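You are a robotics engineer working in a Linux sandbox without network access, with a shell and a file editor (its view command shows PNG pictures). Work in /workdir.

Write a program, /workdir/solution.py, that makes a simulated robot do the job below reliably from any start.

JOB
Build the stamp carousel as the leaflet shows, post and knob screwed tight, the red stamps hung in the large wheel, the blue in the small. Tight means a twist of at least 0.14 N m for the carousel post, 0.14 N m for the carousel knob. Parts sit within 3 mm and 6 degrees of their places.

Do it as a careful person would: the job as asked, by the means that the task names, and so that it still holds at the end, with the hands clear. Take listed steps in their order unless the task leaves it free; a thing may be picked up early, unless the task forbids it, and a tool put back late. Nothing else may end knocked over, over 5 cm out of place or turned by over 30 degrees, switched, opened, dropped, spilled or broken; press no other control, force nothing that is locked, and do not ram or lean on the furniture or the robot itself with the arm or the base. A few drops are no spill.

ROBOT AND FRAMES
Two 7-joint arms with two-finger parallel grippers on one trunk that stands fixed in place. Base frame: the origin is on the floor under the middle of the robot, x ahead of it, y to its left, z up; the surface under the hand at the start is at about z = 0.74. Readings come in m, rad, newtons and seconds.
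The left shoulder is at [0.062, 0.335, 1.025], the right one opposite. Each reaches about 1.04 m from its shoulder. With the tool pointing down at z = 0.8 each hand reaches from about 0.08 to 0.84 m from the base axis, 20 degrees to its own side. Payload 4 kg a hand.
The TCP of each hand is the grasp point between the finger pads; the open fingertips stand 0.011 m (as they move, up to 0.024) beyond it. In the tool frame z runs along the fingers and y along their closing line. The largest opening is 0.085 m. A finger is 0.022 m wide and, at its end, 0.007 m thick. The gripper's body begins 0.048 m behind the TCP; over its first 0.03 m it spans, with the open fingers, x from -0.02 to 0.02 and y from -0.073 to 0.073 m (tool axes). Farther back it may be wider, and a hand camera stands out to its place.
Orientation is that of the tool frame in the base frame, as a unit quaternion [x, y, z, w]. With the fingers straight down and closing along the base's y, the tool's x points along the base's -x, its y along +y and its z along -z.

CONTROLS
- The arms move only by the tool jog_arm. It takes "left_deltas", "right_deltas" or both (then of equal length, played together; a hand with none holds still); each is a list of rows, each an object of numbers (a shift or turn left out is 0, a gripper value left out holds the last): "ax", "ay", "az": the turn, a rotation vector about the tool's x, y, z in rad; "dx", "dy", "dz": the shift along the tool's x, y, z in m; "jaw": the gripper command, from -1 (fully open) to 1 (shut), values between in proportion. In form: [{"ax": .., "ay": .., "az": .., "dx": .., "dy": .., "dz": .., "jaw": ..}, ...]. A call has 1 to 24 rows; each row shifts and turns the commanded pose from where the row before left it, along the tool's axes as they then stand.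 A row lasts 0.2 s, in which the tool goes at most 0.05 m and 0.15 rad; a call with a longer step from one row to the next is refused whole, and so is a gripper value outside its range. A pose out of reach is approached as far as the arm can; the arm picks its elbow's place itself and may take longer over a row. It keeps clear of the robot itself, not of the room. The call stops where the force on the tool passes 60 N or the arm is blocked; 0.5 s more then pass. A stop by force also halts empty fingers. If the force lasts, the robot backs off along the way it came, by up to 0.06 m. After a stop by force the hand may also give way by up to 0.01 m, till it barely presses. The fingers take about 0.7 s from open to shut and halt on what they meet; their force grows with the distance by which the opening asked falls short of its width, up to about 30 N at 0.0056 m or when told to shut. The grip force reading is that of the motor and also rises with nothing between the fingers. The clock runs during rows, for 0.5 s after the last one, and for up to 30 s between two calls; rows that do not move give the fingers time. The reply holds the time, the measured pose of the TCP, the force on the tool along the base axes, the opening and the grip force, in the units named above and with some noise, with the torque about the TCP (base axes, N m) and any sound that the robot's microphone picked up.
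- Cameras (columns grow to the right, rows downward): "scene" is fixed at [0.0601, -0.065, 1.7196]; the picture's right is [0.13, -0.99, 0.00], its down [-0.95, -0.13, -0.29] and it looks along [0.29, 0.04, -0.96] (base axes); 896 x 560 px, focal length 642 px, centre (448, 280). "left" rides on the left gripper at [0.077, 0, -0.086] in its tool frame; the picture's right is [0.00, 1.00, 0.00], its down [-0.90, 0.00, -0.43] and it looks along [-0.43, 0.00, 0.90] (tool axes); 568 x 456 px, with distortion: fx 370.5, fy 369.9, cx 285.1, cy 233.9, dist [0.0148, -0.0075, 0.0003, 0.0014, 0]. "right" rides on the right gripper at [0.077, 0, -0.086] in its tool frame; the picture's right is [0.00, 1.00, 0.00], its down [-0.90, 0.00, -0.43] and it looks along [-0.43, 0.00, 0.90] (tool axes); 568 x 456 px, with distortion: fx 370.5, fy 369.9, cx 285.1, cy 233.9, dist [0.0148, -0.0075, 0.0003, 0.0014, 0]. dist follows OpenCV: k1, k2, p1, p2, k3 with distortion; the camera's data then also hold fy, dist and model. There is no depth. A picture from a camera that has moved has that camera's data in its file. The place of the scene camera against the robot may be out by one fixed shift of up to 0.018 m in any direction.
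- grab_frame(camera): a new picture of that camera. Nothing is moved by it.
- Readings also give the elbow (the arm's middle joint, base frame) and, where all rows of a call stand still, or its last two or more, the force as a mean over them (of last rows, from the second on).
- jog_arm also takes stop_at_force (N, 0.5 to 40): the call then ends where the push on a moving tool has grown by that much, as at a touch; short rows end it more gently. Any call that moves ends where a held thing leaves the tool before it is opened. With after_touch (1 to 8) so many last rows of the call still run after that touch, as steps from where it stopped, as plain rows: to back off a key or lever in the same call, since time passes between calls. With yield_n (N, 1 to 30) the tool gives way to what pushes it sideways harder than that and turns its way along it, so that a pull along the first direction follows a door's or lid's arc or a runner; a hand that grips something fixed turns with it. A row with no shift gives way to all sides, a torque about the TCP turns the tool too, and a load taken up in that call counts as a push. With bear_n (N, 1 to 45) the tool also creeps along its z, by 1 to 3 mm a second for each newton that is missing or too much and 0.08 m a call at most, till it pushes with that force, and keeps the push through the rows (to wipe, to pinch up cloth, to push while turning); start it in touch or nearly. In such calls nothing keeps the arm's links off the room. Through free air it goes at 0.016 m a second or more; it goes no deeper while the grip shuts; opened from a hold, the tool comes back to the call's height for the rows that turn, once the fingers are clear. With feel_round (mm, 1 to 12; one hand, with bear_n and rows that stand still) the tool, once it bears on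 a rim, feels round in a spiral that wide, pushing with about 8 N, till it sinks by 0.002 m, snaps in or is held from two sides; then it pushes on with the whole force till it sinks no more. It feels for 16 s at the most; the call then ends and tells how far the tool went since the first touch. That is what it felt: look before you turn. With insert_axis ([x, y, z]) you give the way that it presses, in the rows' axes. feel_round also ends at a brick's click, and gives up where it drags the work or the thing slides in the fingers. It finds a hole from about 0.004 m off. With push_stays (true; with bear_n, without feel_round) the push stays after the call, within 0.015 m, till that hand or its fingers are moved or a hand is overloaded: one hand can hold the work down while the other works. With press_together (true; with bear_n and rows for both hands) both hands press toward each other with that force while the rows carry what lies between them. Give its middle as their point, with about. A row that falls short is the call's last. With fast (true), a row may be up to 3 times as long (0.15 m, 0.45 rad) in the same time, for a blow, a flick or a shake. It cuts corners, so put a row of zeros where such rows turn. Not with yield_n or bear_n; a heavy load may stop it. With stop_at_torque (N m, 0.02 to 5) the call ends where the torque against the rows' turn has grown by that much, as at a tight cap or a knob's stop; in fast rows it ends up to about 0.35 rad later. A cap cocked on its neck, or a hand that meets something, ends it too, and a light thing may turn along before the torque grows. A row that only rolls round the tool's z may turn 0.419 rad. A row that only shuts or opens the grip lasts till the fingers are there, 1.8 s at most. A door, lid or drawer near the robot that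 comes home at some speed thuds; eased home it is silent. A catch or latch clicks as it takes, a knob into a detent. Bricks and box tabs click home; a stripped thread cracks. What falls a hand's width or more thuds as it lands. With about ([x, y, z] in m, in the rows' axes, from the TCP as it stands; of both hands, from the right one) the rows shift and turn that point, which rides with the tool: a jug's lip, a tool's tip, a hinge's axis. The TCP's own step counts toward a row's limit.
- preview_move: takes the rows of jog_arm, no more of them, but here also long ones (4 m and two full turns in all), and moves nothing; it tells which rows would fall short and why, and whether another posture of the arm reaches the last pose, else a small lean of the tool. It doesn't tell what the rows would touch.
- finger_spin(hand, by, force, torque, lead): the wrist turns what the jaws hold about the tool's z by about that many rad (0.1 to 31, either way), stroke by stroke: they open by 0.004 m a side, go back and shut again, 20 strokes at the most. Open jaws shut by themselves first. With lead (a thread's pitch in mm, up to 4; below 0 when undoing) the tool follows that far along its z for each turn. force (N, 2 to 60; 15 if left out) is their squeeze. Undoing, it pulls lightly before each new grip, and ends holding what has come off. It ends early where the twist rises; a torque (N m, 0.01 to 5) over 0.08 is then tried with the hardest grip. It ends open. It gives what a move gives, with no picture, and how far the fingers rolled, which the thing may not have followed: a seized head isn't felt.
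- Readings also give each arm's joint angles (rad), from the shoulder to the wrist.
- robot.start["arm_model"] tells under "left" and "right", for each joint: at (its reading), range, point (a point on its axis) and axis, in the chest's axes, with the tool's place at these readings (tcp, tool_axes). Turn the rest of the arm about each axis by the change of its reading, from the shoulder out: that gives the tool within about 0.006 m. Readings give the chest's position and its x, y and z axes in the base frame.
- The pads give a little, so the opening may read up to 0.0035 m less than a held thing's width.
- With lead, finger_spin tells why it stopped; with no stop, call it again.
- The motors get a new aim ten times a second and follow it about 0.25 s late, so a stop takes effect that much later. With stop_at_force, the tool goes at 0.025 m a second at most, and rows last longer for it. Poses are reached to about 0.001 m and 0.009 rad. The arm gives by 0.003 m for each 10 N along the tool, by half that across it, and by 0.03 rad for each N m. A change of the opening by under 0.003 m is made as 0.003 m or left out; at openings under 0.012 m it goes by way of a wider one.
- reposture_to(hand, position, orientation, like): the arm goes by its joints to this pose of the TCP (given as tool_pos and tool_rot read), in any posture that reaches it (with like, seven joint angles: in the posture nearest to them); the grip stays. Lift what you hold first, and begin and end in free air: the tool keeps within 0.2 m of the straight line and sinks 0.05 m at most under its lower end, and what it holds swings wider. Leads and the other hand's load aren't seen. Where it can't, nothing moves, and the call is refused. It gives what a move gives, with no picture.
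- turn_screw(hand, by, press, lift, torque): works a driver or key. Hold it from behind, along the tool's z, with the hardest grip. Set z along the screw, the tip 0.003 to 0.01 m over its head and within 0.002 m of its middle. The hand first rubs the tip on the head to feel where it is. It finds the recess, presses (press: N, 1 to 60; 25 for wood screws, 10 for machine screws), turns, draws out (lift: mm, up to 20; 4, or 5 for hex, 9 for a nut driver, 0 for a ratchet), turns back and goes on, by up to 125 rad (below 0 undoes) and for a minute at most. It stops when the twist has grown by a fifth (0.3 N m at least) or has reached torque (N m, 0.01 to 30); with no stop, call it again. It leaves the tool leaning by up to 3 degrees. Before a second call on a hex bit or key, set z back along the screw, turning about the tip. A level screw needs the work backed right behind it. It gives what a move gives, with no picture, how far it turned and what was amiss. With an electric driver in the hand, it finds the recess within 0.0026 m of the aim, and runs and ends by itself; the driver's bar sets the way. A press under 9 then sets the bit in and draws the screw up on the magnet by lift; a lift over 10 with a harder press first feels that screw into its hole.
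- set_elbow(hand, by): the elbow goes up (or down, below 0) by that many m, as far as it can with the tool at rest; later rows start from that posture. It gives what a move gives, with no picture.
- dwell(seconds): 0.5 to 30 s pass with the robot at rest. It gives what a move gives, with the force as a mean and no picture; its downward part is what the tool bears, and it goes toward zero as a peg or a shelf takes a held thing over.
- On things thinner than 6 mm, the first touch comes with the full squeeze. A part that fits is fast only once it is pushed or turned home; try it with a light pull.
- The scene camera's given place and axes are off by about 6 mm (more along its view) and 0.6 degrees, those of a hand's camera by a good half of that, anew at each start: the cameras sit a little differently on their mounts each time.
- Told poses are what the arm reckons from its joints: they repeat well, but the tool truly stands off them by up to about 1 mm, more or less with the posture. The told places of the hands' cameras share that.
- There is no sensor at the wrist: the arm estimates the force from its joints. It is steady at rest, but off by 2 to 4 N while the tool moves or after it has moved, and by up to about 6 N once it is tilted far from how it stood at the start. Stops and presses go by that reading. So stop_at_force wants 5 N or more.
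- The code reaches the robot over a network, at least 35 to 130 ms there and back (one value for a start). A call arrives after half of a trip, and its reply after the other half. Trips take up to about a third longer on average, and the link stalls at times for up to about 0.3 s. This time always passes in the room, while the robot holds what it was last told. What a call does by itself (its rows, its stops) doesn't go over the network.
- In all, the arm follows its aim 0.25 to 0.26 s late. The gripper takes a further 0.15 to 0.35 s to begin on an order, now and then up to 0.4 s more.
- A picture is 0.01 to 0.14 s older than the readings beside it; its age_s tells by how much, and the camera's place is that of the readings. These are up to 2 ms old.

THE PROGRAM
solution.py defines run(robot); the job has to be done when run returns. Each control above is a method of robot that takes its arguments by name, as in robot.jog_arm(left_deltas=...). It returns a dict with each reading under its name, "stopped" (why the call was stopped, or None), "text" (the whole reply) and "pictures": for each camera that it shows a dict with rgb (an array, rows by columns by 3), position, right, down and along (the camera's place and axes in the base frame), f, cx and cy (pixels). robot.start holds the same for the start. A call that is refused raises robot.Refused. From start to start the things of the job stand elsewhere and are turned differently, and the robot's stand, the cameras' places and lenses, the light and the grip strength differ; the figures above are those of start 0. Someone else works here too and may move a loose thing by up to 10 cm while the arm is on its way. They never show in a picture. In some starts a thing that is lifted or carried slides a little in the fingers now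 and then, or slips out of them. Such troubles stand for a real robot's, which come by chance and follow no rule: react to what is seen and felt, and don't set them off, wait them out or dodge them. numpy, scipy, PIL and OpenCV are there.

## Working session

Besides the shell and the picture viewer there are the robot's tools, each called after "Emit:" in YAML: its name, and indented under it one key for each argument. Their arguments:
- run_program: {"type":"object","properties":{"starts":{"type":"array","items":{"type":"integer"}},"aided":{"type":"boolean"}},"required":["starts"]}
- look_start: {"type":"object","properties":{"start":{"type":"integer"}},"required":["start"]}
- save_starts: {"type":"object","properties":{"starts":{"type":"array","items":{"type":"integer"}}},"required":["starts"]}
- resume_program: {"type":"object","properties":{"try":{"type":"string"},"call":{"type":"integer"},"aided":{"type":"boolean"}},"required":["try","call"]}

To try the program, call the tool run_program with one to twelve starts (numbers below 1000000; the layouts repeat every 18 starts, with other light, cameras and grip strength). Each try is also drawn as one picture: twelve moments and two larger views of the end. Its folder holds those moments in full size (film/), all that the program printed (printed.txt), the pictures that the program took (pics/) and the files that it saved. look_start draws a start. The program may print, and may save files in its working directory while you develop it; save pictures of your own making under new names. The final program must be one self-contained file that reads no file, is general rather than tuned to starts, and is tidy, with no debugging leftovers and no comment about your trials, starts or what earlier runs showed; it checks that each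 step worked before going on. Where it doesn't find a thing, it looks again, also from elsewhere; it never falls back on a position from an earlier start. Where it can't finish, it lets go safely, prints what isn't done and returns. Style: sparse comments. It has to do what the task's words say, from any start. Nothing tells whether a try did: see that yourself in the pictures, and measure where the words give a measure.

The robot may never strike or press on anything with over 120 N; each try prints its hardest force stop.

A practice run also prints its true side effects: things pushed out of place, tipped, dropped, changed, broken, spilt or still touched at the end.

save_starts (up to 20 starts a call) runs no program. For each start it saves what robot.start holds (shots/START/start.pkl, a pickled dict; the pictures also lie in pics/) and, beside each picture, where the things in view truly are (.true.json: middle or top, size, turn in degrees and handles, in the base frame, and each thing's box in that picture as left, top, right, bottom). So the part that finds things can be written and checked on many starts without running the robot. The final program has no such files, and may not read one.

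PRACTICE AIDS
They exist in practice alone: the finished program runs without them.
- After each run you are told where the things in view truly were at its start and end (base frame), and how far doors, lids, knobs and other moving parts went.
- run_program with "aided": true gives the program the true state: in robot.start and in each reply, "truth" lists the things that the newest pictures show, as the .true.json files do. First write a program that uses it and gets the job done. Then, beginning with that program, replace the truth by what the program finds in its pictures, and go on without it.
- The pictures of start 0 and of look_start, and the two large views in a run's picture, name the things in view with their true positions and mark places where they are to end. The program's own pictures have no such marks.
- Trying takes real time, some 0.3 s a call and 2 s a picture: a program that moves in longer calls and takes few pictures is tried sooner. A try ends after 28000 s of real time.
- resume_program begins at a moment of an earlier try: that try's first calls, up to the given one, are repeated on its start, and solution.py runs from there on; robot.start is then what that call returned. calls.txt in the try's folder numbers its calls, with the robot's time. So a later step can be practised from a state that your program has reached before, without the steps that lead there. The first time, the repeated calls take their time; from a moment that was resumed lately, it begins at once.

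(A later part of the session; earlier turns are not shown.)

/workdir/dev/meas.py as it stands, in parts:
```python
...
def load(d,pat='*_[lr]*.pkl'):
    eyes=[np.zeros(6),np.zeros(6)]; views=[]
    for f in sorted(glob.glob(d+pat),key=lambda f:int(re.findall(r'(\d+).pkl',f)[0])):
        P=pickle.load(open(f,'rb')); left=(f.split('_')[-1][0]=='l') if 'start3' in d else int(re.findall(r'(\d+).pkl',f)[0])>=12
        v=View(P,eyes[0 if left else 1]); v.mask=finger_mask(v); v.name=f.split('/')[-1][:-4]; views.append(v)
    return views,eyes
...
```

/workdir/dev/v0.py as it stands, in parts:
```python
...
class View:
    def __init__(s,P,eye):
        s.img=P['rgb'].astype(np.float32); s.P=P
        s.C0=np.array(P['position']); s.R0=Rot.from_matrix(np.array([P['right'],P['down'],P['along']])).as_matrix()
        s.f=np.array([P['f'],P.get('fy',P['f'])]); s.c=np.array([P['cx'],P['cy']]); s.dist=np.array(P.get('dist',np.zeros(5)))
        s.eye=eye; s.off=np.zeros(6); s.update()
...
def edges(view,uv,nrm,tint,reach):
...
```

```bash
mkdir -p /workdir/src; cd /workdir; cat > src/1_shapes.py <<'E'
"""Builds the stamp carousel: washer, large wheel, red stamps, post, washer, small wheel, blue stamps, knob.

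The parts are found by fitting their outlines to the hand cameras' pictures, which also
calibrates the cameras. A pose of a hand is (x, y, z, yaw, tilt); its fingers always close level.
"""
import copy
import itertools

import cv2
import numpy as np
from scipy.ndimage import gaussian_filter1d
from scipy.optimize import linear_sum_assignment
from scipy.spatial.transform import Rotation

MM = 0.001
UP = np.array([0.0, 0.0, 1.0])
TABLE = 0.74
MAT_HALF, MAT_THICKNESS, MAT_FROM_BASE = np.array([0.15, 0.30]), 0.009, np.array([-0.018, 0.0, 0.0])
LEAFLET_WIDTH, LEAFLET_TOP, LEAFLET_LEAN = 0.42, 0.28, np.radians(26)
PEG_HEIGHT = 0.008


def stamp_shape(tint, foot):
    return [(tint, [(11, 44), (11, 56), (7, 62)]), ('plain', [(4.5, 15.5), (4.5, 44)]),
            ('plain', [(foot, 0), (foot, 13), (4.5, 15.5)])]


# Convex pieces of revolution: a tint and a profile of (radius, height) in mm. The first is the one looked for.
SHAPES = {
    'red': stamp_shape('red', 14),
    'blue': stamp_shape('blue', 12),
    'washer': [('brass', [(14, 0), (14, 5)])],
    'knob': [('dark', [(15, 17), (15, 29), (9, 32), (1, 33)]), ('plain', [(9, 0), (9, 17)])],
    'post': [('brass', [(12.5, 50), (12.5, 65)]), ('steel', [(8, 0), (8, 50)]), ('steel', [(8, 65), (8, 76)]),
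             ('steel', [(5, 76), (5, 103), (4, 114)])],
    'large': [('light', [(75, 0), (75, 6.5)]), ('steel', [(15, 5), (15, 22)])],
    'small': [('light', [(53, 0), (53, 6.5)]), ('steel', [(15, 5), (15, 22)])],
    'base': [('dark', [(55, 0), (55, 10), (9, 26)]), ('steel', [(9, 26), (9, 80)]),
             ('steel', [(5, 80), (5, 108), (4, 120)])],
    'peg': [('plain', [(10, 0), (10, 8)]), ('plain', [(4, 8), (4, 20)])],
    'cup': [('plain', [(16, 0), (16, 14)])],
    'mat': [],
}
PARTS = {'large': 1, 'small': 1, 'post': 1, 'washer': 2, 'red': 6, 'blue': 4, 'knob': 1}
WHEELS = {'large': (75, 60, 6), 'small': (53, 38, 4)}  # radius and slot circle in mm, number of slots
LYING = {'red': (93, 75, 60), 'blue': (91, 75, 60), 'knob': (71, 95, 118, 150, 180), 'post': (85,)}  # degrees of tilt
# How each material differs from its surroundings, in the logarithms of red, green and blue.
TINTS = {'red': (1, -1, 0), 'blue': (-1, 0, 1), 'brass': (0.5, 0.5, -1), 'mat': (-1, 0, 1),
         'light': (0.3, 0.3, 0.4), 'dark': (-0.4, -0.35, -0.25), 'plain': (0, 0, 0), 'steel': (0, 0, 0)}
TRUST = {'plain': 0.6, 'steel': 0.15}


def turn(vector):
    return Rotation.from_rotvec(vector).as_matrix()


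def spin(angle):
    return turn(angle * UP)


def heading(angle):
    return np.array([np.cos(angle), np.sin(angle), 0.0])


def unit(v):
    return v / (np.linalg.norm(v, axis=-1, keepdims=True) + 1e-12)


def wrap(angle, period=2 * np.pi):
    return (angle + period / 2) % period - period / 2


def apart(a, b):
    return np.hypot(a[0] - b[0], a[1] - b[1])


def arc(radius, z, angles):
    """Points in metres and outward normals, side by side."""
    c, s, one = np.cos(angles), np.sin(angles), np.ones(len(angles))
    return np.c_[radius * MM * c, radius * MM * s, z * MM * one, c, s, 0 * one]


def circle(count):
    return np.arange(count) * 2 * np.pi / count


def wheel_edges(radius, pitch, slots):
    side = np.linspace(pitch + 2, radius - 6, 3)
    sector = np.vstack([arc(radius, 6.5, np.linspace(10 / radius, 2 * np.pi / slots - 10 / radius, 16)),
                        arc(5.5, 5, np.linspace(np.pi / 2, 3 * np.pi / 2, 7)) * [1, 1, 1, -1, -1, 1] + [pitch * MM, 0, 0, 0, 0, 0],
                        [(x * MM, k * 5.5 * MM, 5 * MM, 0, -k, 0) for x in side for k in (-1, 1)]])
    rim = np.vstack([(sector.reshape(-1, 3) @ spin(a).T).reshape(-1, 6) for a in circle(slots)])
    return [('light', rim), ('dark', arc(5.5, 22, circle(16)))]


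def mat_edges():
    x, y = MAT_HALF
    return [('mat', np.array([(k * x, v, 0, k, 0, 0) for k in (-1, 1) for v in np.arange(0.01 - y, y, 0.01)]
                             + [(u, k * y, 0, 0, k, 0) for k in (-1, 1) for u in np.arange(0.01 - x, x, 0.01)]))]


EDGES = {'mat': mat_edges(), **{kind: wheel_edges(*size) for kind, size in WHEELS.items()}}
HULLS = {kind: [np.vstack([arc(r, z, circle(int(32 + r)))[:, :3] for r, z in profile]) for _, profile in pieces]
         for kind, pieces in SHAPES.items()}
CYLINDERS = {kind: MM * np.array([(p[0][0], p[0][1], p[-1][1]) for _, p in pieces]).reshape(-1, 3)
             for kind, pieces in SHAPES.items()}


class Thing:
    """A part or fixture; its origin is the middle of its underside."""

    def __init__(self, kind, o, R=None):
        self.kind, self.o, self.R = kind, np.array(o, float), np.eye(3) if R is None else R
        self.loose = kind in PARTS

    def place(self, points):
        return points @ self.R.T + self.o

    def at(self, height):
        return self.o + height * self.axis

    @property
    def axis(self):
        return self.R[:, 2]

    @property
    def tilt(self):
        return np.arccos(np.clip(self.R[2, 2], -1, 1))

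    @property
    def yaw(self):
        return np.arctan2(self.R[1, 0], self.R[0, 0])

    @property
    def mark(self):
        return self.at(mark_height(self.kind))

    @property
    def bottom(self):
        return min(self.place(hull)[:, 2].min() for hull in HULLS[self.kind])

    def shift(self, twist, pivot):
        R = turn(twist[3:])
        self.o, self.R = pivot + R @ (self.o - pivot) + twist[:3], R @ self.R


def mark_height(kind):
    profile = SHAPES[kind][0][1] if SHAPES[kind] else [(0, 0)] * 2
    return MM * (profile[0][1] + profile[1][1]) / 2


def solids(things):
    """The things as cylinders: origins, axes, and (radius, bottom, top)."""
    counts = [len(CYLINDERS[t.kind]) for t in things]
    return (np.repeat(np.reshape([t.o for t in things], (-1, 3)), counts, 0),
            np.repeat(np.reshape([t.axis for t in things], (-1, 3)), counts, 0),
            np.vstack([np.zeros((0, 3))] + [CYLINDERS[t.kind] for t in things]))


def tip_depth(opening):
    return MM * (np.sqrt(57.1 ** 2 - (opening / 2 / MM - 5.6) ** 2) - 32.8)


def finger_boxes(opening):
    """(x0, x1, y0, y1, z0, z1) in the tool frame, in metres."""
    h, t = opening / 2 / MM, tip_depth(opening) / MM
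    half = np.array([(-11, 11, h, h + 7, t - 38, t), (-11, 11, h, h + 14, t - 38, t - 7),
                     (-19, 19, h - 2, h + 32, t - 58, t - 36), (-20, 20, 0, max(h + 35, 69), -70, t - 56)])
    return MM * np.vstack([half, half * [1, 1, -1, -1, 1, 1]])
E
cat > src/2_vision.py <<'E'


# ---------------------------------------------------------------- pictures

class View:
    """A hand camera's picture; its pose follows the arm's calibration."""

    def __init__(self, picture, arm):
        self.rgb = picture['rgb']
        self.arm, self.tool, self.opening = arm, (arm.p, arm.R), arm.opening
        axes = Rotation.from_matrix(np.array([picture[k] for k in ('right', 'down', 'along')])).as_matrix()
        self.told = np.array(picture['position']), axes
        self.f = np.array([picture['f'], picture.get('fy', picture['f'])])
        self.centre = np.array([picture['cx'], picture['cy']]) - 0.5
        self.dist = np.array(picture.get('dist', np.zeros(5)), float)
        self.nudge = np.zeros(6)
        self.update()

    def update(self):
        twist = self.arm.eye + self.nudge
        self.C, self.R = self.told[0] + twist[:3] @ self.told[1], turn(twist[3:]).T @ self.told[1]
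        covered = np.zeros(self.rgb.shape[:2], np.uint8)
        for box in finger_boxes(self.opening):
            corners = np.array(list(itertools.product(*box.reshape(3, 2)))) @ self.tool[1].T + self.tool[0]
            cv2.fillConvexPoly(covered, cv2.convexHull(self.project(corners).astype(np.int32)), 1)
        covered[[0, -1]] = covered[:, [0, -1]] = 1
        self.clear = cv2.dilate(covered, np.ones((11, 11))) == 0

    def project(self, points):
        c = (points - self.C) @ self.R.T
        x, y = (c[..., :2] / np.maximum(c[..., 2:], 0.01)).T
        k1, k2, p1, p2, k3 = self.dist
        r = np.minimum(x * x + y * y, 2.0)
        gain = 1 + r * (k1 + r * (k2 + r * k3))
        bent = [x * gain + 2 * p1 * x * y + p2 * (r + 2 * x * x), y * gain + p1 * (r + 2 * y * y) + 2 * p2 * x * y]
        return np.stack(bent, -1) * self.f + self.centre

    def sees(self, points):
        u, v = np.clip(self.project(points), 0, np.array(self.clear.shape[::-1]) - 1).astype(int).T
        return self.clear[v, u] & ((points - self.C) @ self.R[2] > 0.03)

    def plan(self, tint, z, corner, size, cell):
        """One tint as seen on the level plane z, rows along x and columns along y, and where it is seen."""
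        K = np.array([[self.f[0], 0, self.centre[0]], [0, self.f[1], self.centre[1]], [0, 0, 1]])
        H = K @ self.R @ np.c_[[0, cell, 0], [cell, 0, 0], np.r_[corner, z] - self.C]
        shape = tuple(int(s / cell) for s in size[::-1])
        layers = np.dstack([np.log(self.rgb + np.float32(12)) @ np.float32(TINTS[tint]), self.clear.astype(np.float32)])
        flat = cv2.warpPerspective(layers, H, shape, flags=cv2.INTER_LINEAR | cv2.WARP_INVERSE_MAP, borderMode=cv2.BORDER_REPLICATE)
        ahead = H[2, 0] * np.arange(shape[0]) + H[2, 1] * np.arange(shape[1])[:, None] + H[2, 2] > 0.03
        return flat[..., 0], (flat[..., 1] > 0.99) & ahead


def outline(view, thing):
    """Yields stretches of the outline: points, their outward normals in the picture, tint, piece."""
    for piece, hull in enumerate(HULLS[thing.kind]):
        if piece == 0 and thing.kind in WHEELS:
            continue
        points = thing.place(hull)
        uv = view.project(points)
        order = cv2.convexHull(uv.astype(np.float32), returnPoints=False)[:, 0]
        order = np.r_[order, order[0]]
        steps = np.diff(uv[order], axis=0)
        run = np.r_[0, np.cumsum(np.hypot(*steps.T))]
        marks = np.linspace(0, run[-1], int(np.clip(run[-1] / 3, 8, 120)), endpoint=False)
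        side = np.minimum(np.searchsorted(run, marks, 'right'), len(steps)) - 1
        yield (np.stack([np.interp(marks, run, c) for c in points[order].T], 1), unit(steps[side, ::-1] * [1, -1]),
               SHAPES[thing.kind][piece][0], piece)
    for piece, (tint, edge) in enumerate(EDGES.get(thing.kind, [])):
        points, normals = thing.place(edge[:, :3]), edge[:, 3:] @ thing.R.T
        far = (tint == 'dark') | ((unit(view.C - points) * normals).sum(1) < 0.03)
        points, normals = points[far], normals[far]
        along = view.project(points + 1e-4 * np.cross(thing.axis, normals)) - view.project(points)
        yield points, unit(along[:, ::-1] * [-1, 1]), tint, piece


def hidden(points, camera, origins, axes, sizes, margin):
    """For each point and cylinder, whether the cylinder stands between the point and the camera."""
    start, way = points[:, None] - origins, (camera - points)[:, None]
    height, climb = (start * axes).sum(2), (way * axes).sum(2) + 1e-12
    start, way = start - height[..., None] * axes, way - climb[..., None] * axes
    ends = (sizes[:, 1] - margin / 2 - height) / climb, (sizes[:, 2] + margin / 2 - height) / climb
    near, far = np.maximum(np.minimum(*ends), 0), np.minimum(np.maximum(*ends), 1)
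    closest = np.clip(-(start * way).sum(2) / ((way * way).sum(2) + 1e-12), near, far)
    return (near < far) & (np.linalg.norm(start + closest[..., None] * way, axis=2) < sizes[:, 0] + margin)


def find_edges(view, uv, normals, tints, reach):
    """Searches along the normals; gives each edge's offset in pixels and its strength from 0 to 1."""
    steps = np.arange(-reach - 4, reach + 4.01, 0.5)
    profile = 0.0
    for side in (-1, 0, 1):
        grid = ((uv + side * normals[:, ::-1] * [1, -1])[:, None] + steps[:, None] * normals[:, None]).astype(np.float32)
        profile = profile + cv2.remap(view.rgb, grid, None, cv2.INTER_LINEAR, borderMode=cv2.BORDER_REPLICATE) / 3
    fall = -gaussian_filter1d(np.log(profile + 12), 2, axis=1, order=1)
    score = np.where(tints.any(1)[:, None], (fall * tints[:, None]).sum(2), 0.6 * np.linalg.norm(fall, axis=2))
    rows = np.arange(len(uv))
    best = np.argmax(score * np.exp(-0.5 * (steps / reach) ** 2) * (abs(steps) <= reach), 1)
    slope = gaussian_filter1d(profile, 2, axis=1, order=1)
    slope = (slope * unit(slope[rows, best])[:, None]).sum(2)
    window = np.clip(best[:, None] + np.arange(-3, 4), 1, len(steps) - 2)
    peak = window[rows, np.argmax(slope[rows[:, None], window], 1)]
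    a, b, c = (slope[rows, peak + k] for k in (-1, 0, 1))
    offset = steps[peak] + 0.25 * np.clip((a - c) / np.minimum(a - 2 * b + c, -1e-6), -1, 1)
    return offset, np.clip((score[rows, best] - 0.008) / 0.02, 0, 1) * (b >= a) * (b >= c)


class Match:
    """The edges found round a thing's outline in one view."""

    def __init__(self, view, thing, others, reach):
        self.view, self.shown = view, 0.0
        if thing.kind != 'mat' and not 0.03 < (thing.mark - view.C) @ view.R[2] < 0.6:
            return
        stretches = list(outline(view, thing))
        points, normals = (np.vstack([s[k] for s in stretches]) for k in (0, 1))
        counts = [len(s[0]) for s in stretches]
        piece = np.repeat([s[3] for s in stretches], counts)
        keep = view.sees(points) & (np.linalg.norm(points - view.C, axis=1) < 0.6)
        if keep.sum() < 8:
            return
        own = hidden(points, view.C, *solids([thing]), 0.7 * MM) & (piece[:, None] != np.arange(len(SHAPES[thing.kind])))
        keep &= ~(own[:, 1:] if thing.kind in WHEELS else own).any(1)
        keep[keep] = ~hidden(points[keep], view.C, *others, 2 * MM).any(1)
        if keep.sum() < 8:
            return
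        self.shown = keep[piece == 0].mean()
        self.points, self.normals, self.piece = points[keep], normals[keep], piece[keep]
        self.trust = np.repeat([TRUST.get(s[2], 1.0) for s in stretches], counts)[keep]
        tints = np.repeat([TINTS[s[2]] for s in stretches], counts, 0)[keep]
        self.offset, self.strength = find_edges(view, view.project(self.points), self.normals, tints, reach)

    def gradient(self, pivot):
        """How the outline moves along its normals, in pixels, for a twist of the thing about the pivot."""
        c = (self.points - self.view.C) @ self.view.R.T
        n = self.normals * self.view.f
        g = (np.c_[n, -(n * c[:, :2]).sum(1) / c[:, 2]] / c[:, 2:]) @ self.view.R
        return np.c_[g, np.cross(self.points - pivot, g)]


def match(thing, views, others, reach):
    return [m for m in (Match(view, thing, others, reach) for view in views) if m.shown > 0]


def support(matches, tolerance=1.5):
    """The share of the outline that lies on edges."""
    hits = sum(m.trust @ (m.strength * np.exp(-0.5 * (m.offset / tolerance) ** 2)) for m in matches)
    return hits / (sum(m.trust.sum() for m in matches) + 10)


def solve(J, matches, so_far, reach):
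    """A robust step for unknowns of unit prior spread."""
    offset = np.concatenate([m.offset for m in matches])
    weight = np.concatenate([m.strength * m.trust for m in matches])
    step = np.zeros(len(so_far))
    for scale in np.geomspace(reach, max(0.6, reach / 4), 4):
        w = weight / (1 + ((offset - J @ step) / scale) ** 2) ** 2
        step = np.linalg.solve((J.T * w) @ J + np.eye(len(step)), J.T @ (w * offset) - so_far)
    return step


def slack(xy=0.0, z=0.0, tilt=0.0, yaw=0.0):
    return np.diag([xy, xy, z, tilt, tilt, yaw])


def standing(kind):
    return slack(xy=0.005, yaw=0.1 * (kind in EDGES))


def fit(thing, views, others, freedom, reaches, pivot=None):
    """A copy of the thing moved onto the edges, with its support and the share of it that is in view."""
    thing, so_far = copy.copy(thing), np.zeros(freedom.shape[1])
    pivot = thing.mark if pivot is None else pivot
    for reach in reaches:
        matches = match(thing, views, others, reach)
        if matches:
            step = solve(np.vstack([m.gradient(pivot) for m in matches]) @ freedom, matches, so_far, reach)
            so_far += step
            thing.shift(freedom @ step, pivot)
    matches = match(thing, views, others, 2)
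    thing.support, thing.shown = support(matches), sum(m.shown for m in matches)
    return thing


def calibrate(arm, views, things, reaches, level_spread):
    """Adjusts the arm's camera, the things' places and their common level together."""
    spread = np.r_[np.repeat([0.004, 0.008], 3), level_spread, np.tile(np.repeat([0.0003, 0.0006], 3), len(views)),
                   np.concatenate([np.diag(standing(t.kind)) for t in things])]
    first = 7 + 6 * len(views)
    so_far = np.r_[arm.eye, 0, np.concatenate([v.nudge for v in views]), np.zeros(6 * len(things))] / (spread + 1e-12)
    for reach in reaches:
        rows, matches = [], []
        for i, thing in enumerate(things):
            for m in match(thing, views, solids([t for t in things if t is not thing]), reach):
                J, k = np.zeros((len(m.points), len(spread))), 7 + 6 * views.index(m.view)
                J[:, first + 6 * i:first + 6 * i + 6] = m.gradient(thing.o)
                J[:, :6] = J[:, k:k + 6] = -(m.gradient(m.view.C).reshape(-1, 3) @ m.view.R.T).reshape(-1, 6)
                J[:, 6] = J[:, first + 6 * i + 2]
                rows.append(J * spread)
                matches.append(m)
        step = solve(np.vstack(rows), matches, so_far, reach)
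        so_far += step
        step = step * spread
        arm.eye = arm.eye + step[:6]
        for view, nudge in zip(views, step[7:first].reshape(-1, 6)):
            view.nudge += nudge
            view.update()
        for thing, twist in zip(things, step[first:].reshape(-1, 6)):
            thing.shift(twist + [0, 0, step[6], 0, 0, 0], thing.o)


def round_spots(view, kind, level):
    """Discs of the kind's tint and size in the picture: (score, point)."""
    tint, profile = SHAPES[kind][0]
    radius, z = profile[0][0] * MM, level + mark_height(kind)
    cell, corner = max(radius / 18, 0.0016), view.C[:2] - 0.42
    flat, seen = view.plan(tint, z, corner, (0.84, 0.84), cell)
    gx, gy = np.gradient(cv2.GaussianBlur(flat, None, 1.4))
    gain = seen / np.sqrt(gx ** 2 + gy ** 2 + np.float32(0.04) ** 2)
    n = int(radius / cell) + 4
    x, y = np.mgrid[-n:n + 1, -n:n + 1]
    r = np.hypot(x, y) + 1e-6
    ring = np.exp(-0.5 * (r - radius / cell - 0.4) ** 2)
    ring /= ring.sum()
    score = -cv2.filter2D(gx * gain, -1, ring * x / r) - cv2.filter2D(gy * gain, -1, ring * y / r)
    peaks = np.argwhere((score > 0.3) & (score == cv2.dilate(score, np.ones((n, n)))))
    return [(score[i, j], np.r_[corner + cell * np.array([i, j]), z]) for i, j in peaks]
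E
cat > src/3_arm.py <<'E'


# ---------------------------------------------------------------- arms

class Mishap(Exception):
    """A step went wrong and may be tried again."""


def frame(pose):
    """Tool axes. At yaw 0 the camera is on the robot's side; a positive tilt lifts it."""
    return spin(pose[3]) @ turn([0, np.pi + pose[4], 0])


def raised(pose, by):
    return pose + [0, 0, by, 0, 0]


def between(start, path, stride, swing):
    for goal in path:
        gap = goal - start
        count = int(np.ceil(max(np.linalg.norm(gap[:3]) / stride, np.hypot(*gap[3:]) / swing, 1)))
        yield from np.linspace(start, goal, count + 1)[1:]
        start = goal


class Arm:
    WRIST, REACH = 0.31, 0.715
    POSTURE = [-0.9, 0.5, -1.3, 1.9, 0.5, 1.2, 2.0]

    def __init__(self, robot, side):
        self.robot, self.side, self.sign = robot, side, 1 if side == 'left' else -1
        self.shoulder = np.add(robot.start['chest position'], robot.start['arm_model'][side]['point'][1])
        self.home = np.array([0.33, 0.40 * self.sign, 1.08, 0.6 * self.sign, 0.0])
        self.eye = np.zeros(6)
        self.held = self.hold = self.spindle = None
        self.pose = np.zeros(5)
        self.read(robot.start, resync=True)

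    def read(self, reply, resync=False):
        self.p = np.array(reply[self.side + '_tool_pos'])
        self.R = Rotation.from_quat(reply[self.side + '_tool_rot']).as_matrix()
        self.opening = reply[self.side + '_opening']
        self.joints = np.array(reply[self.side + '_joint angles'])
        if resync:
            yaw = self.pose[3] + wrap(np.arctan2(-self.R[0, 1], self.R[1, 1]) - self.pose[3])
            self.pose, self.aim = np.r_[self.p, yaw, np.arctan2(self.R[2, 0], -self.R[2, 2])], self.R
        if self.held:
            self.held.o, self.held.R = self.p + self.R @ self.hold.o, self.R @ self.hold.R
        return reply

    def call(self, control, **arguments):
        return self.read(getattr(self.robot, control)(hand=self.side, **arguments), resync=True)

    def rows(self, poses):
        p, R, rows = self.pose[:3], self.aim, []
        for pose in poses:
            step = np.r_[(pose[:3] - p) @ R, Rotation.from_matrix(R.T @ frame(pose)).as_rotvec()]
            rows.append(dict(zip(('dx', 'dy', 'dz', 'ax', 'ay', 'az'), map(float, step))))
            p, R = pose[:3], frame(pose)
        return rows

    def jog(self, poses, opening=None, **options):
        """Plays the poses; tells whether the hand got to the last."""
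        rows = self.rows(poses)
        if opening is not None:
            rows[0]['jaw'] = float(np.clip(1 - opening / 0.0425, -1, 1))
        reply = self.read(self.robot.jog_arm(**{self.side + '_deltas': rows}, **options))
        self.pose, self.aim = poses[-1], frame(poses[-1])
        if reply['stopped'] or np.linalg.norm(self.p - self.pose[:3]) > 0.006 or np.abs(self.R - self.aim).max() > 0.04:
            self.read(reply, resync=True)
            return False
        return True

    def move(self, *path, stride=0.045, opening=None, **options):
        poses = list(between(self.pose, path, stride, 0.135))
        return all(self.jog(poses[i:i + 24], opening, **options) for i in range(0, len(poses), 24))

    def can(self, *path):
        poses = list(between(self.pose, path, 0.5, 1.2))
        try:
            return 'every row is in reach' in self.robot.preview_move(**{self.side + '_deltas': self.rows(poses)})
        except self.robot.Refused:
            return False

    def strain(self, pose):
        """A rough measure of how hard the pose is to reach; above 1 it is not worth trying."""
        wrist = pose[:3] - self.WRIST * frame(pose)[:, 2] - self.shoulder
        roll = self.sign * (pose[3] - np.arctan2(wrist[1], wrist[0]))
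        return max(abs(np.linalg.norm(wrist) - 0.5) / (self.REACH - 0.5), abs(roll - 2.9) / 2.9)

    def drawn_in(self, pose):
        """The pose, brought toward the shoulder as far as reaching it needs."""
        wrist = pose[:3] - self.WRIST * frame(pose)[:, 2] - self.shoulder
        excess = np.hypot(*wrist[:2]) - np.sqrt(self.REACH ** 2 - wrist[2] ** 2)
        return pose - np.r_[max(excess, 0) * unit(wrist[:2]), 0, 0, 0]

    def settle(self, pose):
        """Gets to the pose in spite of the joints' friction, by coming down on it anew."""
        self.move(pose, stride=0.01)
        for _ in range(5):
            if apart(self.p, pose) < 0.4 * MM:
                break
            aim = self.pose + 0.7 * np.r_[pose[:2] - self.p[:2], 0, 0, 0]
            self.jog([raised(aim, 0.005), raised(aim, 0.005), aim])

    def grip(self, opening):
        self.read(self.robot.jog_arm(**{self.side + '_deltas': [{'jaw': float(np.clip(1 - opening / 0.0425, -1, 1))}]}))

    def look(self):
        return View(self.robot.grab_frame(camera=self.side)['pictures'][self.side], self)
E
cat > dev/rec.py <<'E'


# ---- dev recorder
import pickle as _pk, time as _tm
class _Rec:
    def __init__(s, robot):
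        s._r = robot; s.start = robot.start; s.Refused = robot.Refused; s._f = open('rec.pkl', 'wb'); s._put('start', {}, robot.start); s.n = 0; s.t0=_tm.time()
    def _put(s, name, k, r):
        r = dict(r)
        if r.get('pictures'): r['pictures'] = {c: dict(P, rgb=cv2.imencode('.png', P['rgb'])[1]) for c, P in r['pictures'].items()}
        _pk.dump((name, k, r), s._f); s._f.flush()
    def __getattr__(s, name):
        f = getattr(s._r, name)
        def g(**k):
            t=_tm.time(); s.n += 1
            try: r = f(**k)
            except s.Refused as e:
                s._put(name, k, {'refused': str(e)}); print('REFUSED', name, str(e)[:200]); raise
            r['real'] = _tm.time()-t
            s._put(name, k, r); return r
        return g
_run = run
def run(robot):
    r = _Rec(robot)
    _run(r)
    print('calls', r.n, 'real', round(_tm.time()-r.t0), 'cpu', round(_tm.process_time()))
E
cat > dev/s1.py <<'E'

np.set_printoptions(precision=3, suppress=True, linewidth=200)
def run(robot):
    L, R = Arm(robot, 'left'), Arm(robot, 'right')
    for a in (R, L):
        a.move(np.r_[a.home[:3], 0, 0])
        print(a.side, a.joints)
        if a.joints[6] < 0:
            a.call('reposture_to', position=list(a.home[:3]), orientation=list(Rotation.from_matrix(frame(a.home)).as_quat()), like=a.POSTURE)
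        a.move(a.home); print(a.joints, a.p)
    L.move(np.array([0.38, 0.05, 1.10, 0, 0])); v = L.look()
    s, p = max(round_spots(v, 'base', 0.749), key=lambda s: s[0]); print('base', s, p)
    B = np.r_[p[:2], 0, 0, 0]
    for a in (L, R):
        m = np.array([1, a.sign, 1, a.sign, 1])
        for q in [(-0.17, 0.10, 1.08, 0.2, 0), (-0.17, 0.30, 1.08, 0.5, 0), (0.0, 0.28, 1.08, 0.5, 0), (0.0, 0.10, 1.07, 0.2, -0.3),
                  (0, 0, 0.95, 0, 0), (0, 0, 0.98, 1.5, 0.3), (0, 0, 0.98, 3.0, 0), (0, 0, 0.98, 4.4, 0)]:
            g = a.drawn_in(B + m * q)
            c = a.can(g); ok = a.move(g); a.look()
            print(a.side[0], c, ok, round(a.strain(g), 2), g, a.joints)
        a.move(raised(a.pose, 0.05), a.home); print('home', a.joints)
E
cat src/1_shapes.py src/2_vision.py src/3_arm.py dev/s1.py dev/rec.py > solution.py
cat > dev/t_spots.py <<'E'
import pickle,json,time,sys
exec(open('src/1_shapes.py').read()+open('src/2_vision.py').read()+open('src/3_arm.py').read())
np.set_printoptions(precision=3, suppress=True, linewidth=200)
for n in range(0,18,2):
    class rb: start=pickle.load(open(f'shots/{n}/start.pkl','rb'))
    a=Arm(rb,'left'); v=View(rb.start['pictures']['left'],a)
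    t=time.time(); out=[]
    for k in('base','large','red','knob'):
        s=sorted(round_spots(v,k,0.749),key=lambda s:-s[0]); out.append((k,len(s),[round(float(x[0]),2) for x in s[:6]]))
    print(n,round(time.time()-t,2),out)
print(frame(np.zeros(5)), frame(np.array([0,0,0,0,.3])))
E
python dev/t_spots.py
```

```text
0 0.14 [('base', 7, [0.89, 0.43, 0.34, 0.32, 0.32, 0.31]), ('large', 4, [0.7, 0.34, 0.32, 0.3]), ('red', 14, [0.94, 0.74, 0.7, 0.6, 0.59, 0.46]), ('knob', 56, [0.82, 0.82, 0.7, 0.7, 0.7, 0.68])]
2 0.14 [('base', 1, [0.76]), ('large', 2, [0.64, 0.32]), ('red', 10, [0.97, 0.97, 0.96, 0.96, 0.89, 0.78]), ('knob', 50, [0.83, 0.7, 0.66, 0.58, 0.58, 0.56])]
4 0.14 [('base', 9, [0.62, 0.49, 0.46, 0.44, 0.38, 0.38]), ('large', 6, [0.63, 0.42, 0.41, 0.4, 0.39, 0.32]), ('red', 18, [0.94, 0.87, 0.77, 0.76, 0.58, 0.58]), ('knob', 57, [0.89, 0.79, 0.7, 0.65, 0.64, 0.61])]
6 0.15 [('base', 3, [0.61, 0.33, 0.31]), ('large', 2, [0.61, 0.37]), ('red', 7, [0.97, 0.93, 0.87, 0.57, 0.33, 0.33]), ('knob', 31, [0.68, 0.65, 0.65, 0.62, 0.59, 0.58])]
8 0.15 [('base', 6, [0.81, 0.48, 0.34, 0.32, 0.31, 0.31]), ('large', 5, [0.6, 0.34, 0.32, 0.31, 0.3]), ('red', 17, [0.97, 0.96, 0.96, 0.93, 0.92, 0.85]), ('knob', 54, [0.74, 0.74, 0.73, 0.71, 0.71, 0.67])]
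10 0.15 [('base', 4, [0.55, 0.43, 0.38, 0.31]), ('large', 5, [0.64, 0.33, 0.32, 0.3, 0.3]), ('red', 5, [0.96, 0.46, 0.4, 0.34, 0.32]), ('knob', 34, [0.69, 0.63, 0.6, 0.58, 0.57, 0.49])]
12 0.15 [('base', 9, [0.82, 0.35, 0.35, 0.34, 0.34, 0.33]), ('large', 3, [0.65, 0.31, 0.31]), ('red', 18, [0.95, 0.78, 0.59, 0.37, 0.37, 0.34]), ('knob', 42, [0.87, 0.69, 0.67, 0.65, 0.64, 0.61])]
14 0.14 [('base', 2, [0.78, 0.46]), ('large', 4, [0.65, 0.4, 0.33, 0.3]), ('red', 10, [0.97, 0.96, 0.81, 0.71, 0.58, 0.45]), ('knob', 42, [0.76, 0.64, 0.62, 0.61, 0.6, 0.57])]
16 0.15 [('base', 7, [0.77, 0.41, 0.36, 0.36, 0.32, 0.31]), ('large', 4, [0.63, 0.4, 0.32, 0.3]), ('red', 20, [0.97, 0.97, 0.97, 0.83, 0.77, 0.77]), ('knob', 58, [0.88, 0.82, 0.74, 0.66, 0.62, 0.59])]
[[-1.  0.  0.]
 [ 0.  1.  0.]
 [-0.  0. -1.]] [[-0.955  0.    -0.296]
 [ 0.     1.     0.   ]
 [ 0.296  0.    -0.955]]
```

Emit:
run_program:
  starts: [5,8,17]
  aided: true

```text
start 5: the program ran to its end; ended at 84 s after 59 calls; force stops 0; side effects: none; picture: runs/008_start5/film.png
truly, at the start (base frame, m): brass washer middle [0.488, -0.035, 0.759], turned -90.0 degrees; large wheel middle [0.513, 0.276, 0.76], turned -174.0 degrees; red knob stamp middle [0.41, 0.446, 0.771], turned 23.0 degrees; red knob stamp middle [0.338, 0.315, 0.78], turned -90.0 degrees; red knob stamp middle [0.393, 0.279, 0.78], turned 44.0 degrees; red knob stamp middle [0.346, 0.407, 0.78], turned -153.0 degrees; red knob stamp middle [0.32, 0.082, 0.78], turned 94.0 degrees; red knob stamp middle [0.638, 0.128, 0.752], turned -86.0 degrees; brass washer middle [0.428, -0.035, 0.759], turned -90.0 degrees; small wheel middle [0.533, -0.125, 0.76], turned -90.0 degrees; blue knob stamp middle [0.3,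 -0.203, 0.771], turned -4.0 degrees; blue knob stamp middle [0.313, -0.035, 0.78], turned -76.0 degrees; blue knob stamp middle [0.386, 0.048, 0.78], turned -21.0 degrees; blue knob stamp middle [0.307, -0.139, 0.78], turned -11.0 degrees; carousel post middle [0.563, -0.03, 0.806], turned 90.0 degrees; carousel knob middle [0.381, -0.03, 0.765], turned 98.0 degrees
truly, at the end (base frame, m): brass washer middle [0.488, -0.035, 0.759], turned -90.0 degrees; large wheel middle [0.513, 0.276, 0.76], turned -174.0 degrees; red knob stamp middle [0.41, 0.446, 0.771], turned 23.0 degrees; red knob stamp middle [0.338, 0.315, 0.78], turned -90.0 degrees; red knob stamp middle [0.393, 0.279, 0.78], turned 44.0 degrees; red knob stamp middle [0.346, 0.407, 0.78], turned -153.0 degrees; red knob stamp middle [0.32, 0.082, 0.78], turned 94.0 degrees; red knob stamp middle [0.638, 0.128, 0.752], turned -86.0 degrees; brass washer middle [0.428, -0.035, 0.759], turned -90.0 degrees; small wheel middle [0.533, -0.125, 0.76], turned -90.0 degrees; blue knob stamp middle [0.3, -0.203, 0.771], turned -4.0 degrees; blue knob stamp middle [0.313, -0.035, 0.78], turned -76.0 degrees; blue knob stamp middle [0.386, 0.048, 0.78], turned -21.0 degrees; blue knob stamp middle [0.307, -0.139, 0.78], turned -11.0 degrees; carousel post middle [0.563, -0.03, 0.806], turned 90.0 degrees; carousel knob middle [0.381, -0.03, 0.765], turned 98.0 degrees
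right [-1.758  0.34  -1.874  1.796  0.326  1.454  2.971]
[-1.834  0.262 -1.854  1.794  0.258  1.428  2.473] [ 0.33 -0.4   1.08]
left [ 0.787 -0.169  0.895  1.843  0.133  1.403 -3.061]
[-1.658  0.429 -1.901  1.796  0.412  1.497  2.236] [0.33  0.4   1.081]
base 0.83672714 [0.475 0.106 0.754]
l True True 0.76 [0.305 0.206 1.08  0.2   0.   ] [-0.717 -0.15  -0.998  1.813 -0.124  1.405  2.688]
l True True 0.93 [0.305 0.406 1.08  0.5   0.   ] [-0.904 -0.136 -0.492  1.854 -0.07   1.407  3.07 ]
l True True 0.87 [0.475 0.386 1.08  0.5   0.   ] [-0.595  0.314 -0.639  1.433  0.188  1.452  2.602]
l True True 0.78 [ 0.475  0.206  1.07   0.2   -0.3  ] [-0.251  0.178 -0.782  1.688  0.361  1.112  2.306]
l True True 0.83 [0.475 0.106 0.95  0.    0.   ] [ 0.016  0.593 -0.778  1.548  0.443  1.183  2.267]
l True True 0.37 [0.475 0.106 0.98  1.5   0.3  ] [-0.07   0.447 -0.545  1.623 -0.065  1.028  1.26 ]
l True True 0.21 [0.475 0.106 0.98  3.    0.   ] [ 0.431  0.442 -0.094  1.506  0.045  1.194 -0.391]
l True True 0.69 [0.475 0.106 0.98  4.4   0.   ] [ 0.639  0.436  0.22   1.52  -0.099  1.19  -1.663]
home [-0.012 -0.084  0.227  1.829  0.017  1.393  2.78 ]
r True True 0.6 [ 0.305  0.006  1.08  -0.2    0.   ] [-1.672 -0.337 -2.313  1.438 -0.244  1.477  2.297]
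r True True 0.65 [ 0.305 -0.194  1.08  -0.5    0.   ] [-1.649  0.084 -2.178  1.798  0.072  1.389  2.1  ]
r True True 0.7 [ 0.475 -0.174  1.08  -0.5    0.   ] [-2.225 -0.447 -2.168  1.342 -0.365  1.539  2.663]
r True True 0.64 [ 0.475  0.006  1.07  -0.2   -0.3  ] [-1.827 -0.548 -2.194  1.276 -0.257  1.29   2.487]
r True True 0.72 [0.475 0.106 0.95  0.    0.   ] [-2.091 -0.848 -2.457  0.981 -0.494  1.456  2.644]
r True True 0.48 [ 0.475  0.106  0.98  -1.5    0.3  ] [-2.054 -0.752 -2.239  1.23  -0.876  1.37   1.456]
r True True 0.75 [ 0.475  0.106  0.98  -3.     0.   ] [-1.96  -0.972 -1.923  0.911 -0.892  1.688 -0.195]
r True True 0.8 [ 0.475  0.106  0.98  -4.4    0.   ] [-1.934 -1.033 -1.749  0.913 -1.035  1.761 -1.55 ]
home [-1.906  0.229 -1.874  1.799  0.22   1.41   2.536]
calls 59 real 91 cpu 2

start 8: the program ran to its end; ended at 83 s after 59 calls; force stops 0; side effects: none; picture: runs/008_start8/film.png
truly, at the start (base frame, m): brass washer middle [0.488, -0.235, 0.759], turned -90.0 degrees; large wheel middle [0.521, 0.12, 0.76], turned -90.0 degrees; red knob stamp middle [0.368, 0.245, 0.771], turned 20.0 degrees; red knob stamp middle [0.385, 0.097, 0.78], turned 110.0 degrees; red knob stamp middle [0.324, -0.124, 0.78], turned -129.0 degrees; red knob stamp middle [0.418, 0.189, 0.78], turned 8.0 degrees; red knob stamp middle [0.349, -0.009, 0.78], turned 4.0 degrees; red knob stamp middle [0.598, -0.006, 0.78], turned -176.0 degrees; brass washer middle [0.428, -0.235, 0.759], turned -90.0 degrees; small wheel middle [0.538, -0.346, 0.76], turned -89.0 degrees; blue knob stamp middle [0.317, -0.2, 0.78], turned 39.0 degrees; blue knob stamp middle [0.427, -0.371, 0.78], turned -123.0 degrees; blue knob stamp middle [0.499,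 -0.182, 0.78], turned 149.0 degrees; blue knob stamp middle [0.351, -0.31, 0.78], turned 15.0 degrees; carousel post middle [0.563, -0.23, 0.806], turned 90.0 degrees; carousel knob middle [0.552, -0.001, 0.765], turned 173.0 degrees
truly, at the end (base frame, m): brass washer middle [0.488, -0.235, 0.759], turned -90.0 degrees; large wheel middle [0.521, 0.12, 0.76], turned -90.0 degrees; red knob stamp middle [0.368, 0.245, 0.771], turned 20.0 degrees; red knob stamp middle [0.385, 0.097, 0.78], turned 110.0 degrees; red knob stamp middle [0.324, -0.124, 0.78], turned -129.0 degrees; red knob stamp middle [0.418, 0.189, 0.78], turned 8.0 degrees; red knob stamp middle [0.349, -0.009, 0.78], turned 4.0 degrees; red knob stamp middle [0.598, -0.006, 0.78], turned -176.0 degrees; brass washer middle [0.428, -0.235, 0.759], turned -90.0 degrees; small wheel middle [0.538, -0.346, 0.76], turned -89.0 degrees; blue knob stamp middle [0.317, -0.2, 0.78], turned 39.0 degrees; blue knob stamp middle [0.427, -0.371, 0.78], turned -123.0 degrees; blue knob stamp middle [0.499, -0.182, 0.78], turned 149.0 degrees; blue knob stamp middle [0.351, -0.31, 0.78], turned 15.0 degrees; carousel post middle [0.563, -0.23, 0.806], turned 90.0 degrees; carousel knob middle [0.552, -0.001, 0.765], turned 173.0 degrees
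right [ 0.689 -0.152  0.822  1.845  0.112  1.396 -3.033]
[-1.66   0.436 -1.901  1.796  0.408  1.496  2.244] [ 0.331 -0.4    1.08 ]
left [ 1.127 -0.283  1.096  1.843  0.248  1.435  3.06 ]
[ 1.045 -0.239  1.058  1.841  0.211  1.424  2.51 ] [0.331 0.4   1.08 ]
base 0.8066015 [ 0.469 -0.092  0.754]
l True True 0.6 [0.299 0.008 1.08  0.2   0.   ] [ 1.506  0.248  0.759  1.524 -0.171  1.44   2.203]
l True True 0.66 [0.299 0.208 1.08  0.5   0.   ] [ 1.473 -0.195  0.833  1.864  0.148  1.41   1.965]
l True True 0.71 [0.469 0.188 1.08  0.5   0.   ] [ 1.009  0.387  1.014  1.428 -0.325  1.504  2.634]
l True True 0.65 [ 0.469  0.008  1.07   0.2   -0.3  ] [ 1.4    0.483  0.97   1.374 -0.209  1.251  2.445]
l True True 0.72 [ 0.469 -0.092  0.95   0.     0.   ] [ 1.117  0.803  0.709  1.091 -0.492  1.412  2.649]
l True True 0.4 [ 0.469 -0.092  0.98   1.5    0.3  ] [ 1.15   0.709  0.918  1.325 -0.859  1.333  1.463]
l True True 0.67 [ 0.469 -0.092  0.98   3.     0.   ] [ 1.276  0.944  1.276  1.051 -0.892  1.656 -0.154]
l True True 0.8 [ 0.469 -0.092  0.98   4.4    0.   ] [ 1.299  1.025  1.461  1.044 -1.04   1.752 -1.496]
home [ 1.438 -0.511  1.107  1.847  0.452  1.538  2.145]
r True True 0.74 [ 0.299 -0.192  1.08  -0.2    0.   ] [-1.377  0.143 -2.005  1.805  0.129  1.396  2.29 ]
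r True True 0.91 [ 0.299 -0.392  1.08  -0.5    0.   ] [-1.712  0.534 -2.087  1.868  0.456  1.552  2.196]
r True True 0.86 [ 0.469 -0.372  1.08  -0.5    0.   ] [-0.916  0.571 -1.403  1.447  0.56   1.581  2.197]
r True True 0.77 [ 0.469 -0.192  1.07  -0.2   -0.3  ] [-0.548  0.414 -1.415  1.674  0.698  1.288  1.96 ]
r True True 0.81 [ 0.469 -0.092  0.95   0.     0.   ] [-0.124  0.78  -1.208  1.538  0.747  1.339  1.984]
r True True 0.36 [ 0.469 -0.092  0.98  -1.5    0.3  ] [-0.297  0.588 -1.021  1.62   0.278  1.033  0.922]
r True True 0.22 [ 0.469 -0.092  0.98  -3.     0.   ] [ 0.23   0.483 -0.464  1.496  0.229  1.208 -0.586]
r True True 0.7 [ 0.469 -0.092  0.98  -4.4    0.   ] [ 0.435  0.447 -0.141  1.501  0.066  1.192 -1.841]
home [-0.351 -0.072 -0.082  1.82  -0.01   1.389  2.817]
calls 59 real 91 cpu 2

start 17: the program ran to its end; ended at 62 s after 58 calls; force stops 0; side effects: none; picture: runs/008_start17/film.png
truly, at the start (base frame, m): brass washer middle [0.588, -0.135, 0.759], turned -90.0 degrees; large wheel middle [0.621, 0.22, 0.76], turned -90.0 degrees; red knob stamp middle [0.582, 0.351, 0.771], turned 72.0 degrees; red knob stamp middle [0.667, 0.1, 0.78], turned -72.0 degrees; red knob stamp middle [0.426, 0.177, 0.78], turned 139.0 degrees; red knob stamp middle [0.47, 0.345, 0.771], turned -112.0 degrees; red knob stamp middle [0.676, 0.027, 0.78], turned 52.0 degrees; red knob stamp middle [0.427, -0.034, 0.78], turned 36.0 degrees; brass washer middle [0.528, -0.135, 0.759], turned -90.0 degrees; small wheel middle [0.633, -0.225, 0.76], turned -90.0 degrees; blue knob stamp middle [0.524, -0.267, 0.78], turned -33.0 degrees; blue knob stamp middle [0.451, -0.141, 0.78], turned -28.0 degrees; blue knob stamp middle [0.428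, -0.094, 0.78], turned 126.0 degrees; blue knob stamp middle [0.482, -0.046, 0.78], turned 176.0 degrees; carousel post middle [0.663, -0.13, 0.806], turned 90.0 degrees; carousel knob middle [0.389, 0.085, 0.756], turned -160.0 degrees
truly, at the end (base frame, m): brass washer middle [0.588, -0.135, 0.759], turned -90.0 degrees; large wheel middle [0.621, 0.22, 0.76], turned -90.0 degrees; red knob stamp middle [0.582, 0.351, 0.771], turned 72.0 degrees; red knob stamp middle [0.667, 0.1, 0.78], turned -72.0 degrees; red knob stamp middle [0.426, 0.177, 0.78], turned 139.0 degrees; red knob stamp middle [0.47, 0.345, 0.771], turned -112.0 degrees; red knob stamp middle [0.676, 0.027, 0.78], turned 52.0 degrees; red knob stamp middle [0.427, -0.034, 0.78], turned 36.0 degrees; brass washer middle [0.528, -0.135, 0.759], turned -90.0 degrees; small wheel middle [0.633, -0.225, 0.76], turned -90.0 degrees; blue knob stamp middle [0.524, -0.267, 0.78], turned -33.0 degrees; blue knob stamp middle [0.451, -0.141, 0.78], turned -28.0 degrees; blue knob stamp middle [0.428, -0.094, 0.78], turned 126.0 degrees; blue knob stamp middle [0.482, -0.046, 0.78], turned 176.0 degrees; carousel post middle [0.663, -0.13, 0.806], turned 90.0 degrees; carousel knob middle [0.389, 0.085, 0.756], turned -160.0 degrees
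right [-1.703  0.389 -1.881  1.794  0.368  1.475  2.906]
[-1.831  0.267 -1.855  1.794  0.262  1.431  2.47 ] [ 0.33 -0.4   1.08]
left [-1.466  0.658 -2.019  1.799  0.585  1.642  2.541]
[-1.6    0.49  -1.92   1.794  0.459  1.531  2.159] [0.331 0.4   1.08 ]
base 0.76798224 [0.57  0.015 0.754]
l True True 0.73 [0.4   0.115 1.08  0.2   0.   ] [-0.234  0.454 -1.225  1.473  0.422  1.51   1.962]
l True True 0.81 [0.4   0.315 1.08  0.5   0.   ] [-1.037  0.297 -1.375  1.649  0.288  1.435  2.271]
l True True 0.8 [0.57  0.295 1.08  0.5   0.   ] [-0.421  0.688 -1.082  1.082  0.595  1.674  2.159]
l True True 0.75 [ 0.57   0.115  1.07   0.2   -0.3  ] [-0.058  0.623 -1.073  1.267  0.813  1.426  1.979]
l True True 0.81 [0.57  0.015 0.95  0.    0.   ] [ 0.176  0.977 -1.051  0.983  0.801  1.545  2.155]
l True True 0.55 [0.57  0.015 0.98  1.5   0.3  ] [ 0.003  0.829 -0.911  1.141  0.398  1.246  0.88 ]
l True True 0.73 [0.57  0.015 0.98  3.    0.   ] [ 0.38   0.791 -0.421  0.941  0.298  1.461 -0.578]
l True True 0.73 [0.57  0.015 0.98  4.4   0.   ] [ 0.494  0.761 -0.129  0.946  0.087  1.44  -1.859]
home [-0.698 -0.068 -0.405  1.81  -0.026  1.395  2.845]
r True True 0.71 [ 0.4   -0.085  1.08  -0.2    0.   ] [-1.824 -0.435 -1.993  1.426 -0.393  1.531  2.751]
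r True True 0.78 [ 0.4   -0.285  1.08  -0.5    0.   ] [-2.011 -0.25  -1.808  1.642 -0.253  1.447  2.866]
r True True 0.78 [ 0.57  -0.265  1.08  -0.5    0.   ] [-2.56  -0.67  -2.042  1.066 -0.593  1.709  2.964]
r True True 0.74 [ 0.57  -0.085  1.07  -0.2   -0.3  ] [-2.054 -0.654 -1.998  1.208 -0.503  1.332  2.859]
r True True 0.79 [0.57  0.015 0.95  0.    0.   ] [-2.258 -0.93  -2.241  0.913 -0.679  1.539  2.925]
r True True 0.61 [ 0.57   0.015  0.98  -1.5    0.3  ] [-2.292 -0.864 -2.112  1.087 -1.011  1.553  1.663]
r True True 0.81 [ 0.57   0.015  0.98  -3.     0.   ] [-2.199 -1.028 -1.833  0.833 -0.998  1.754  0.012]
r True True 0.81 [ 0.57   0.015  0.98  -4.4    0.   ] [-2.182 -1.08  -1.679  0.836 -1.127  1.815 -1.351]
home [-2.084  0.141 -1.932  1.796  0.129  1.396  2.665]
calls 58 real 79 cpu 2
```

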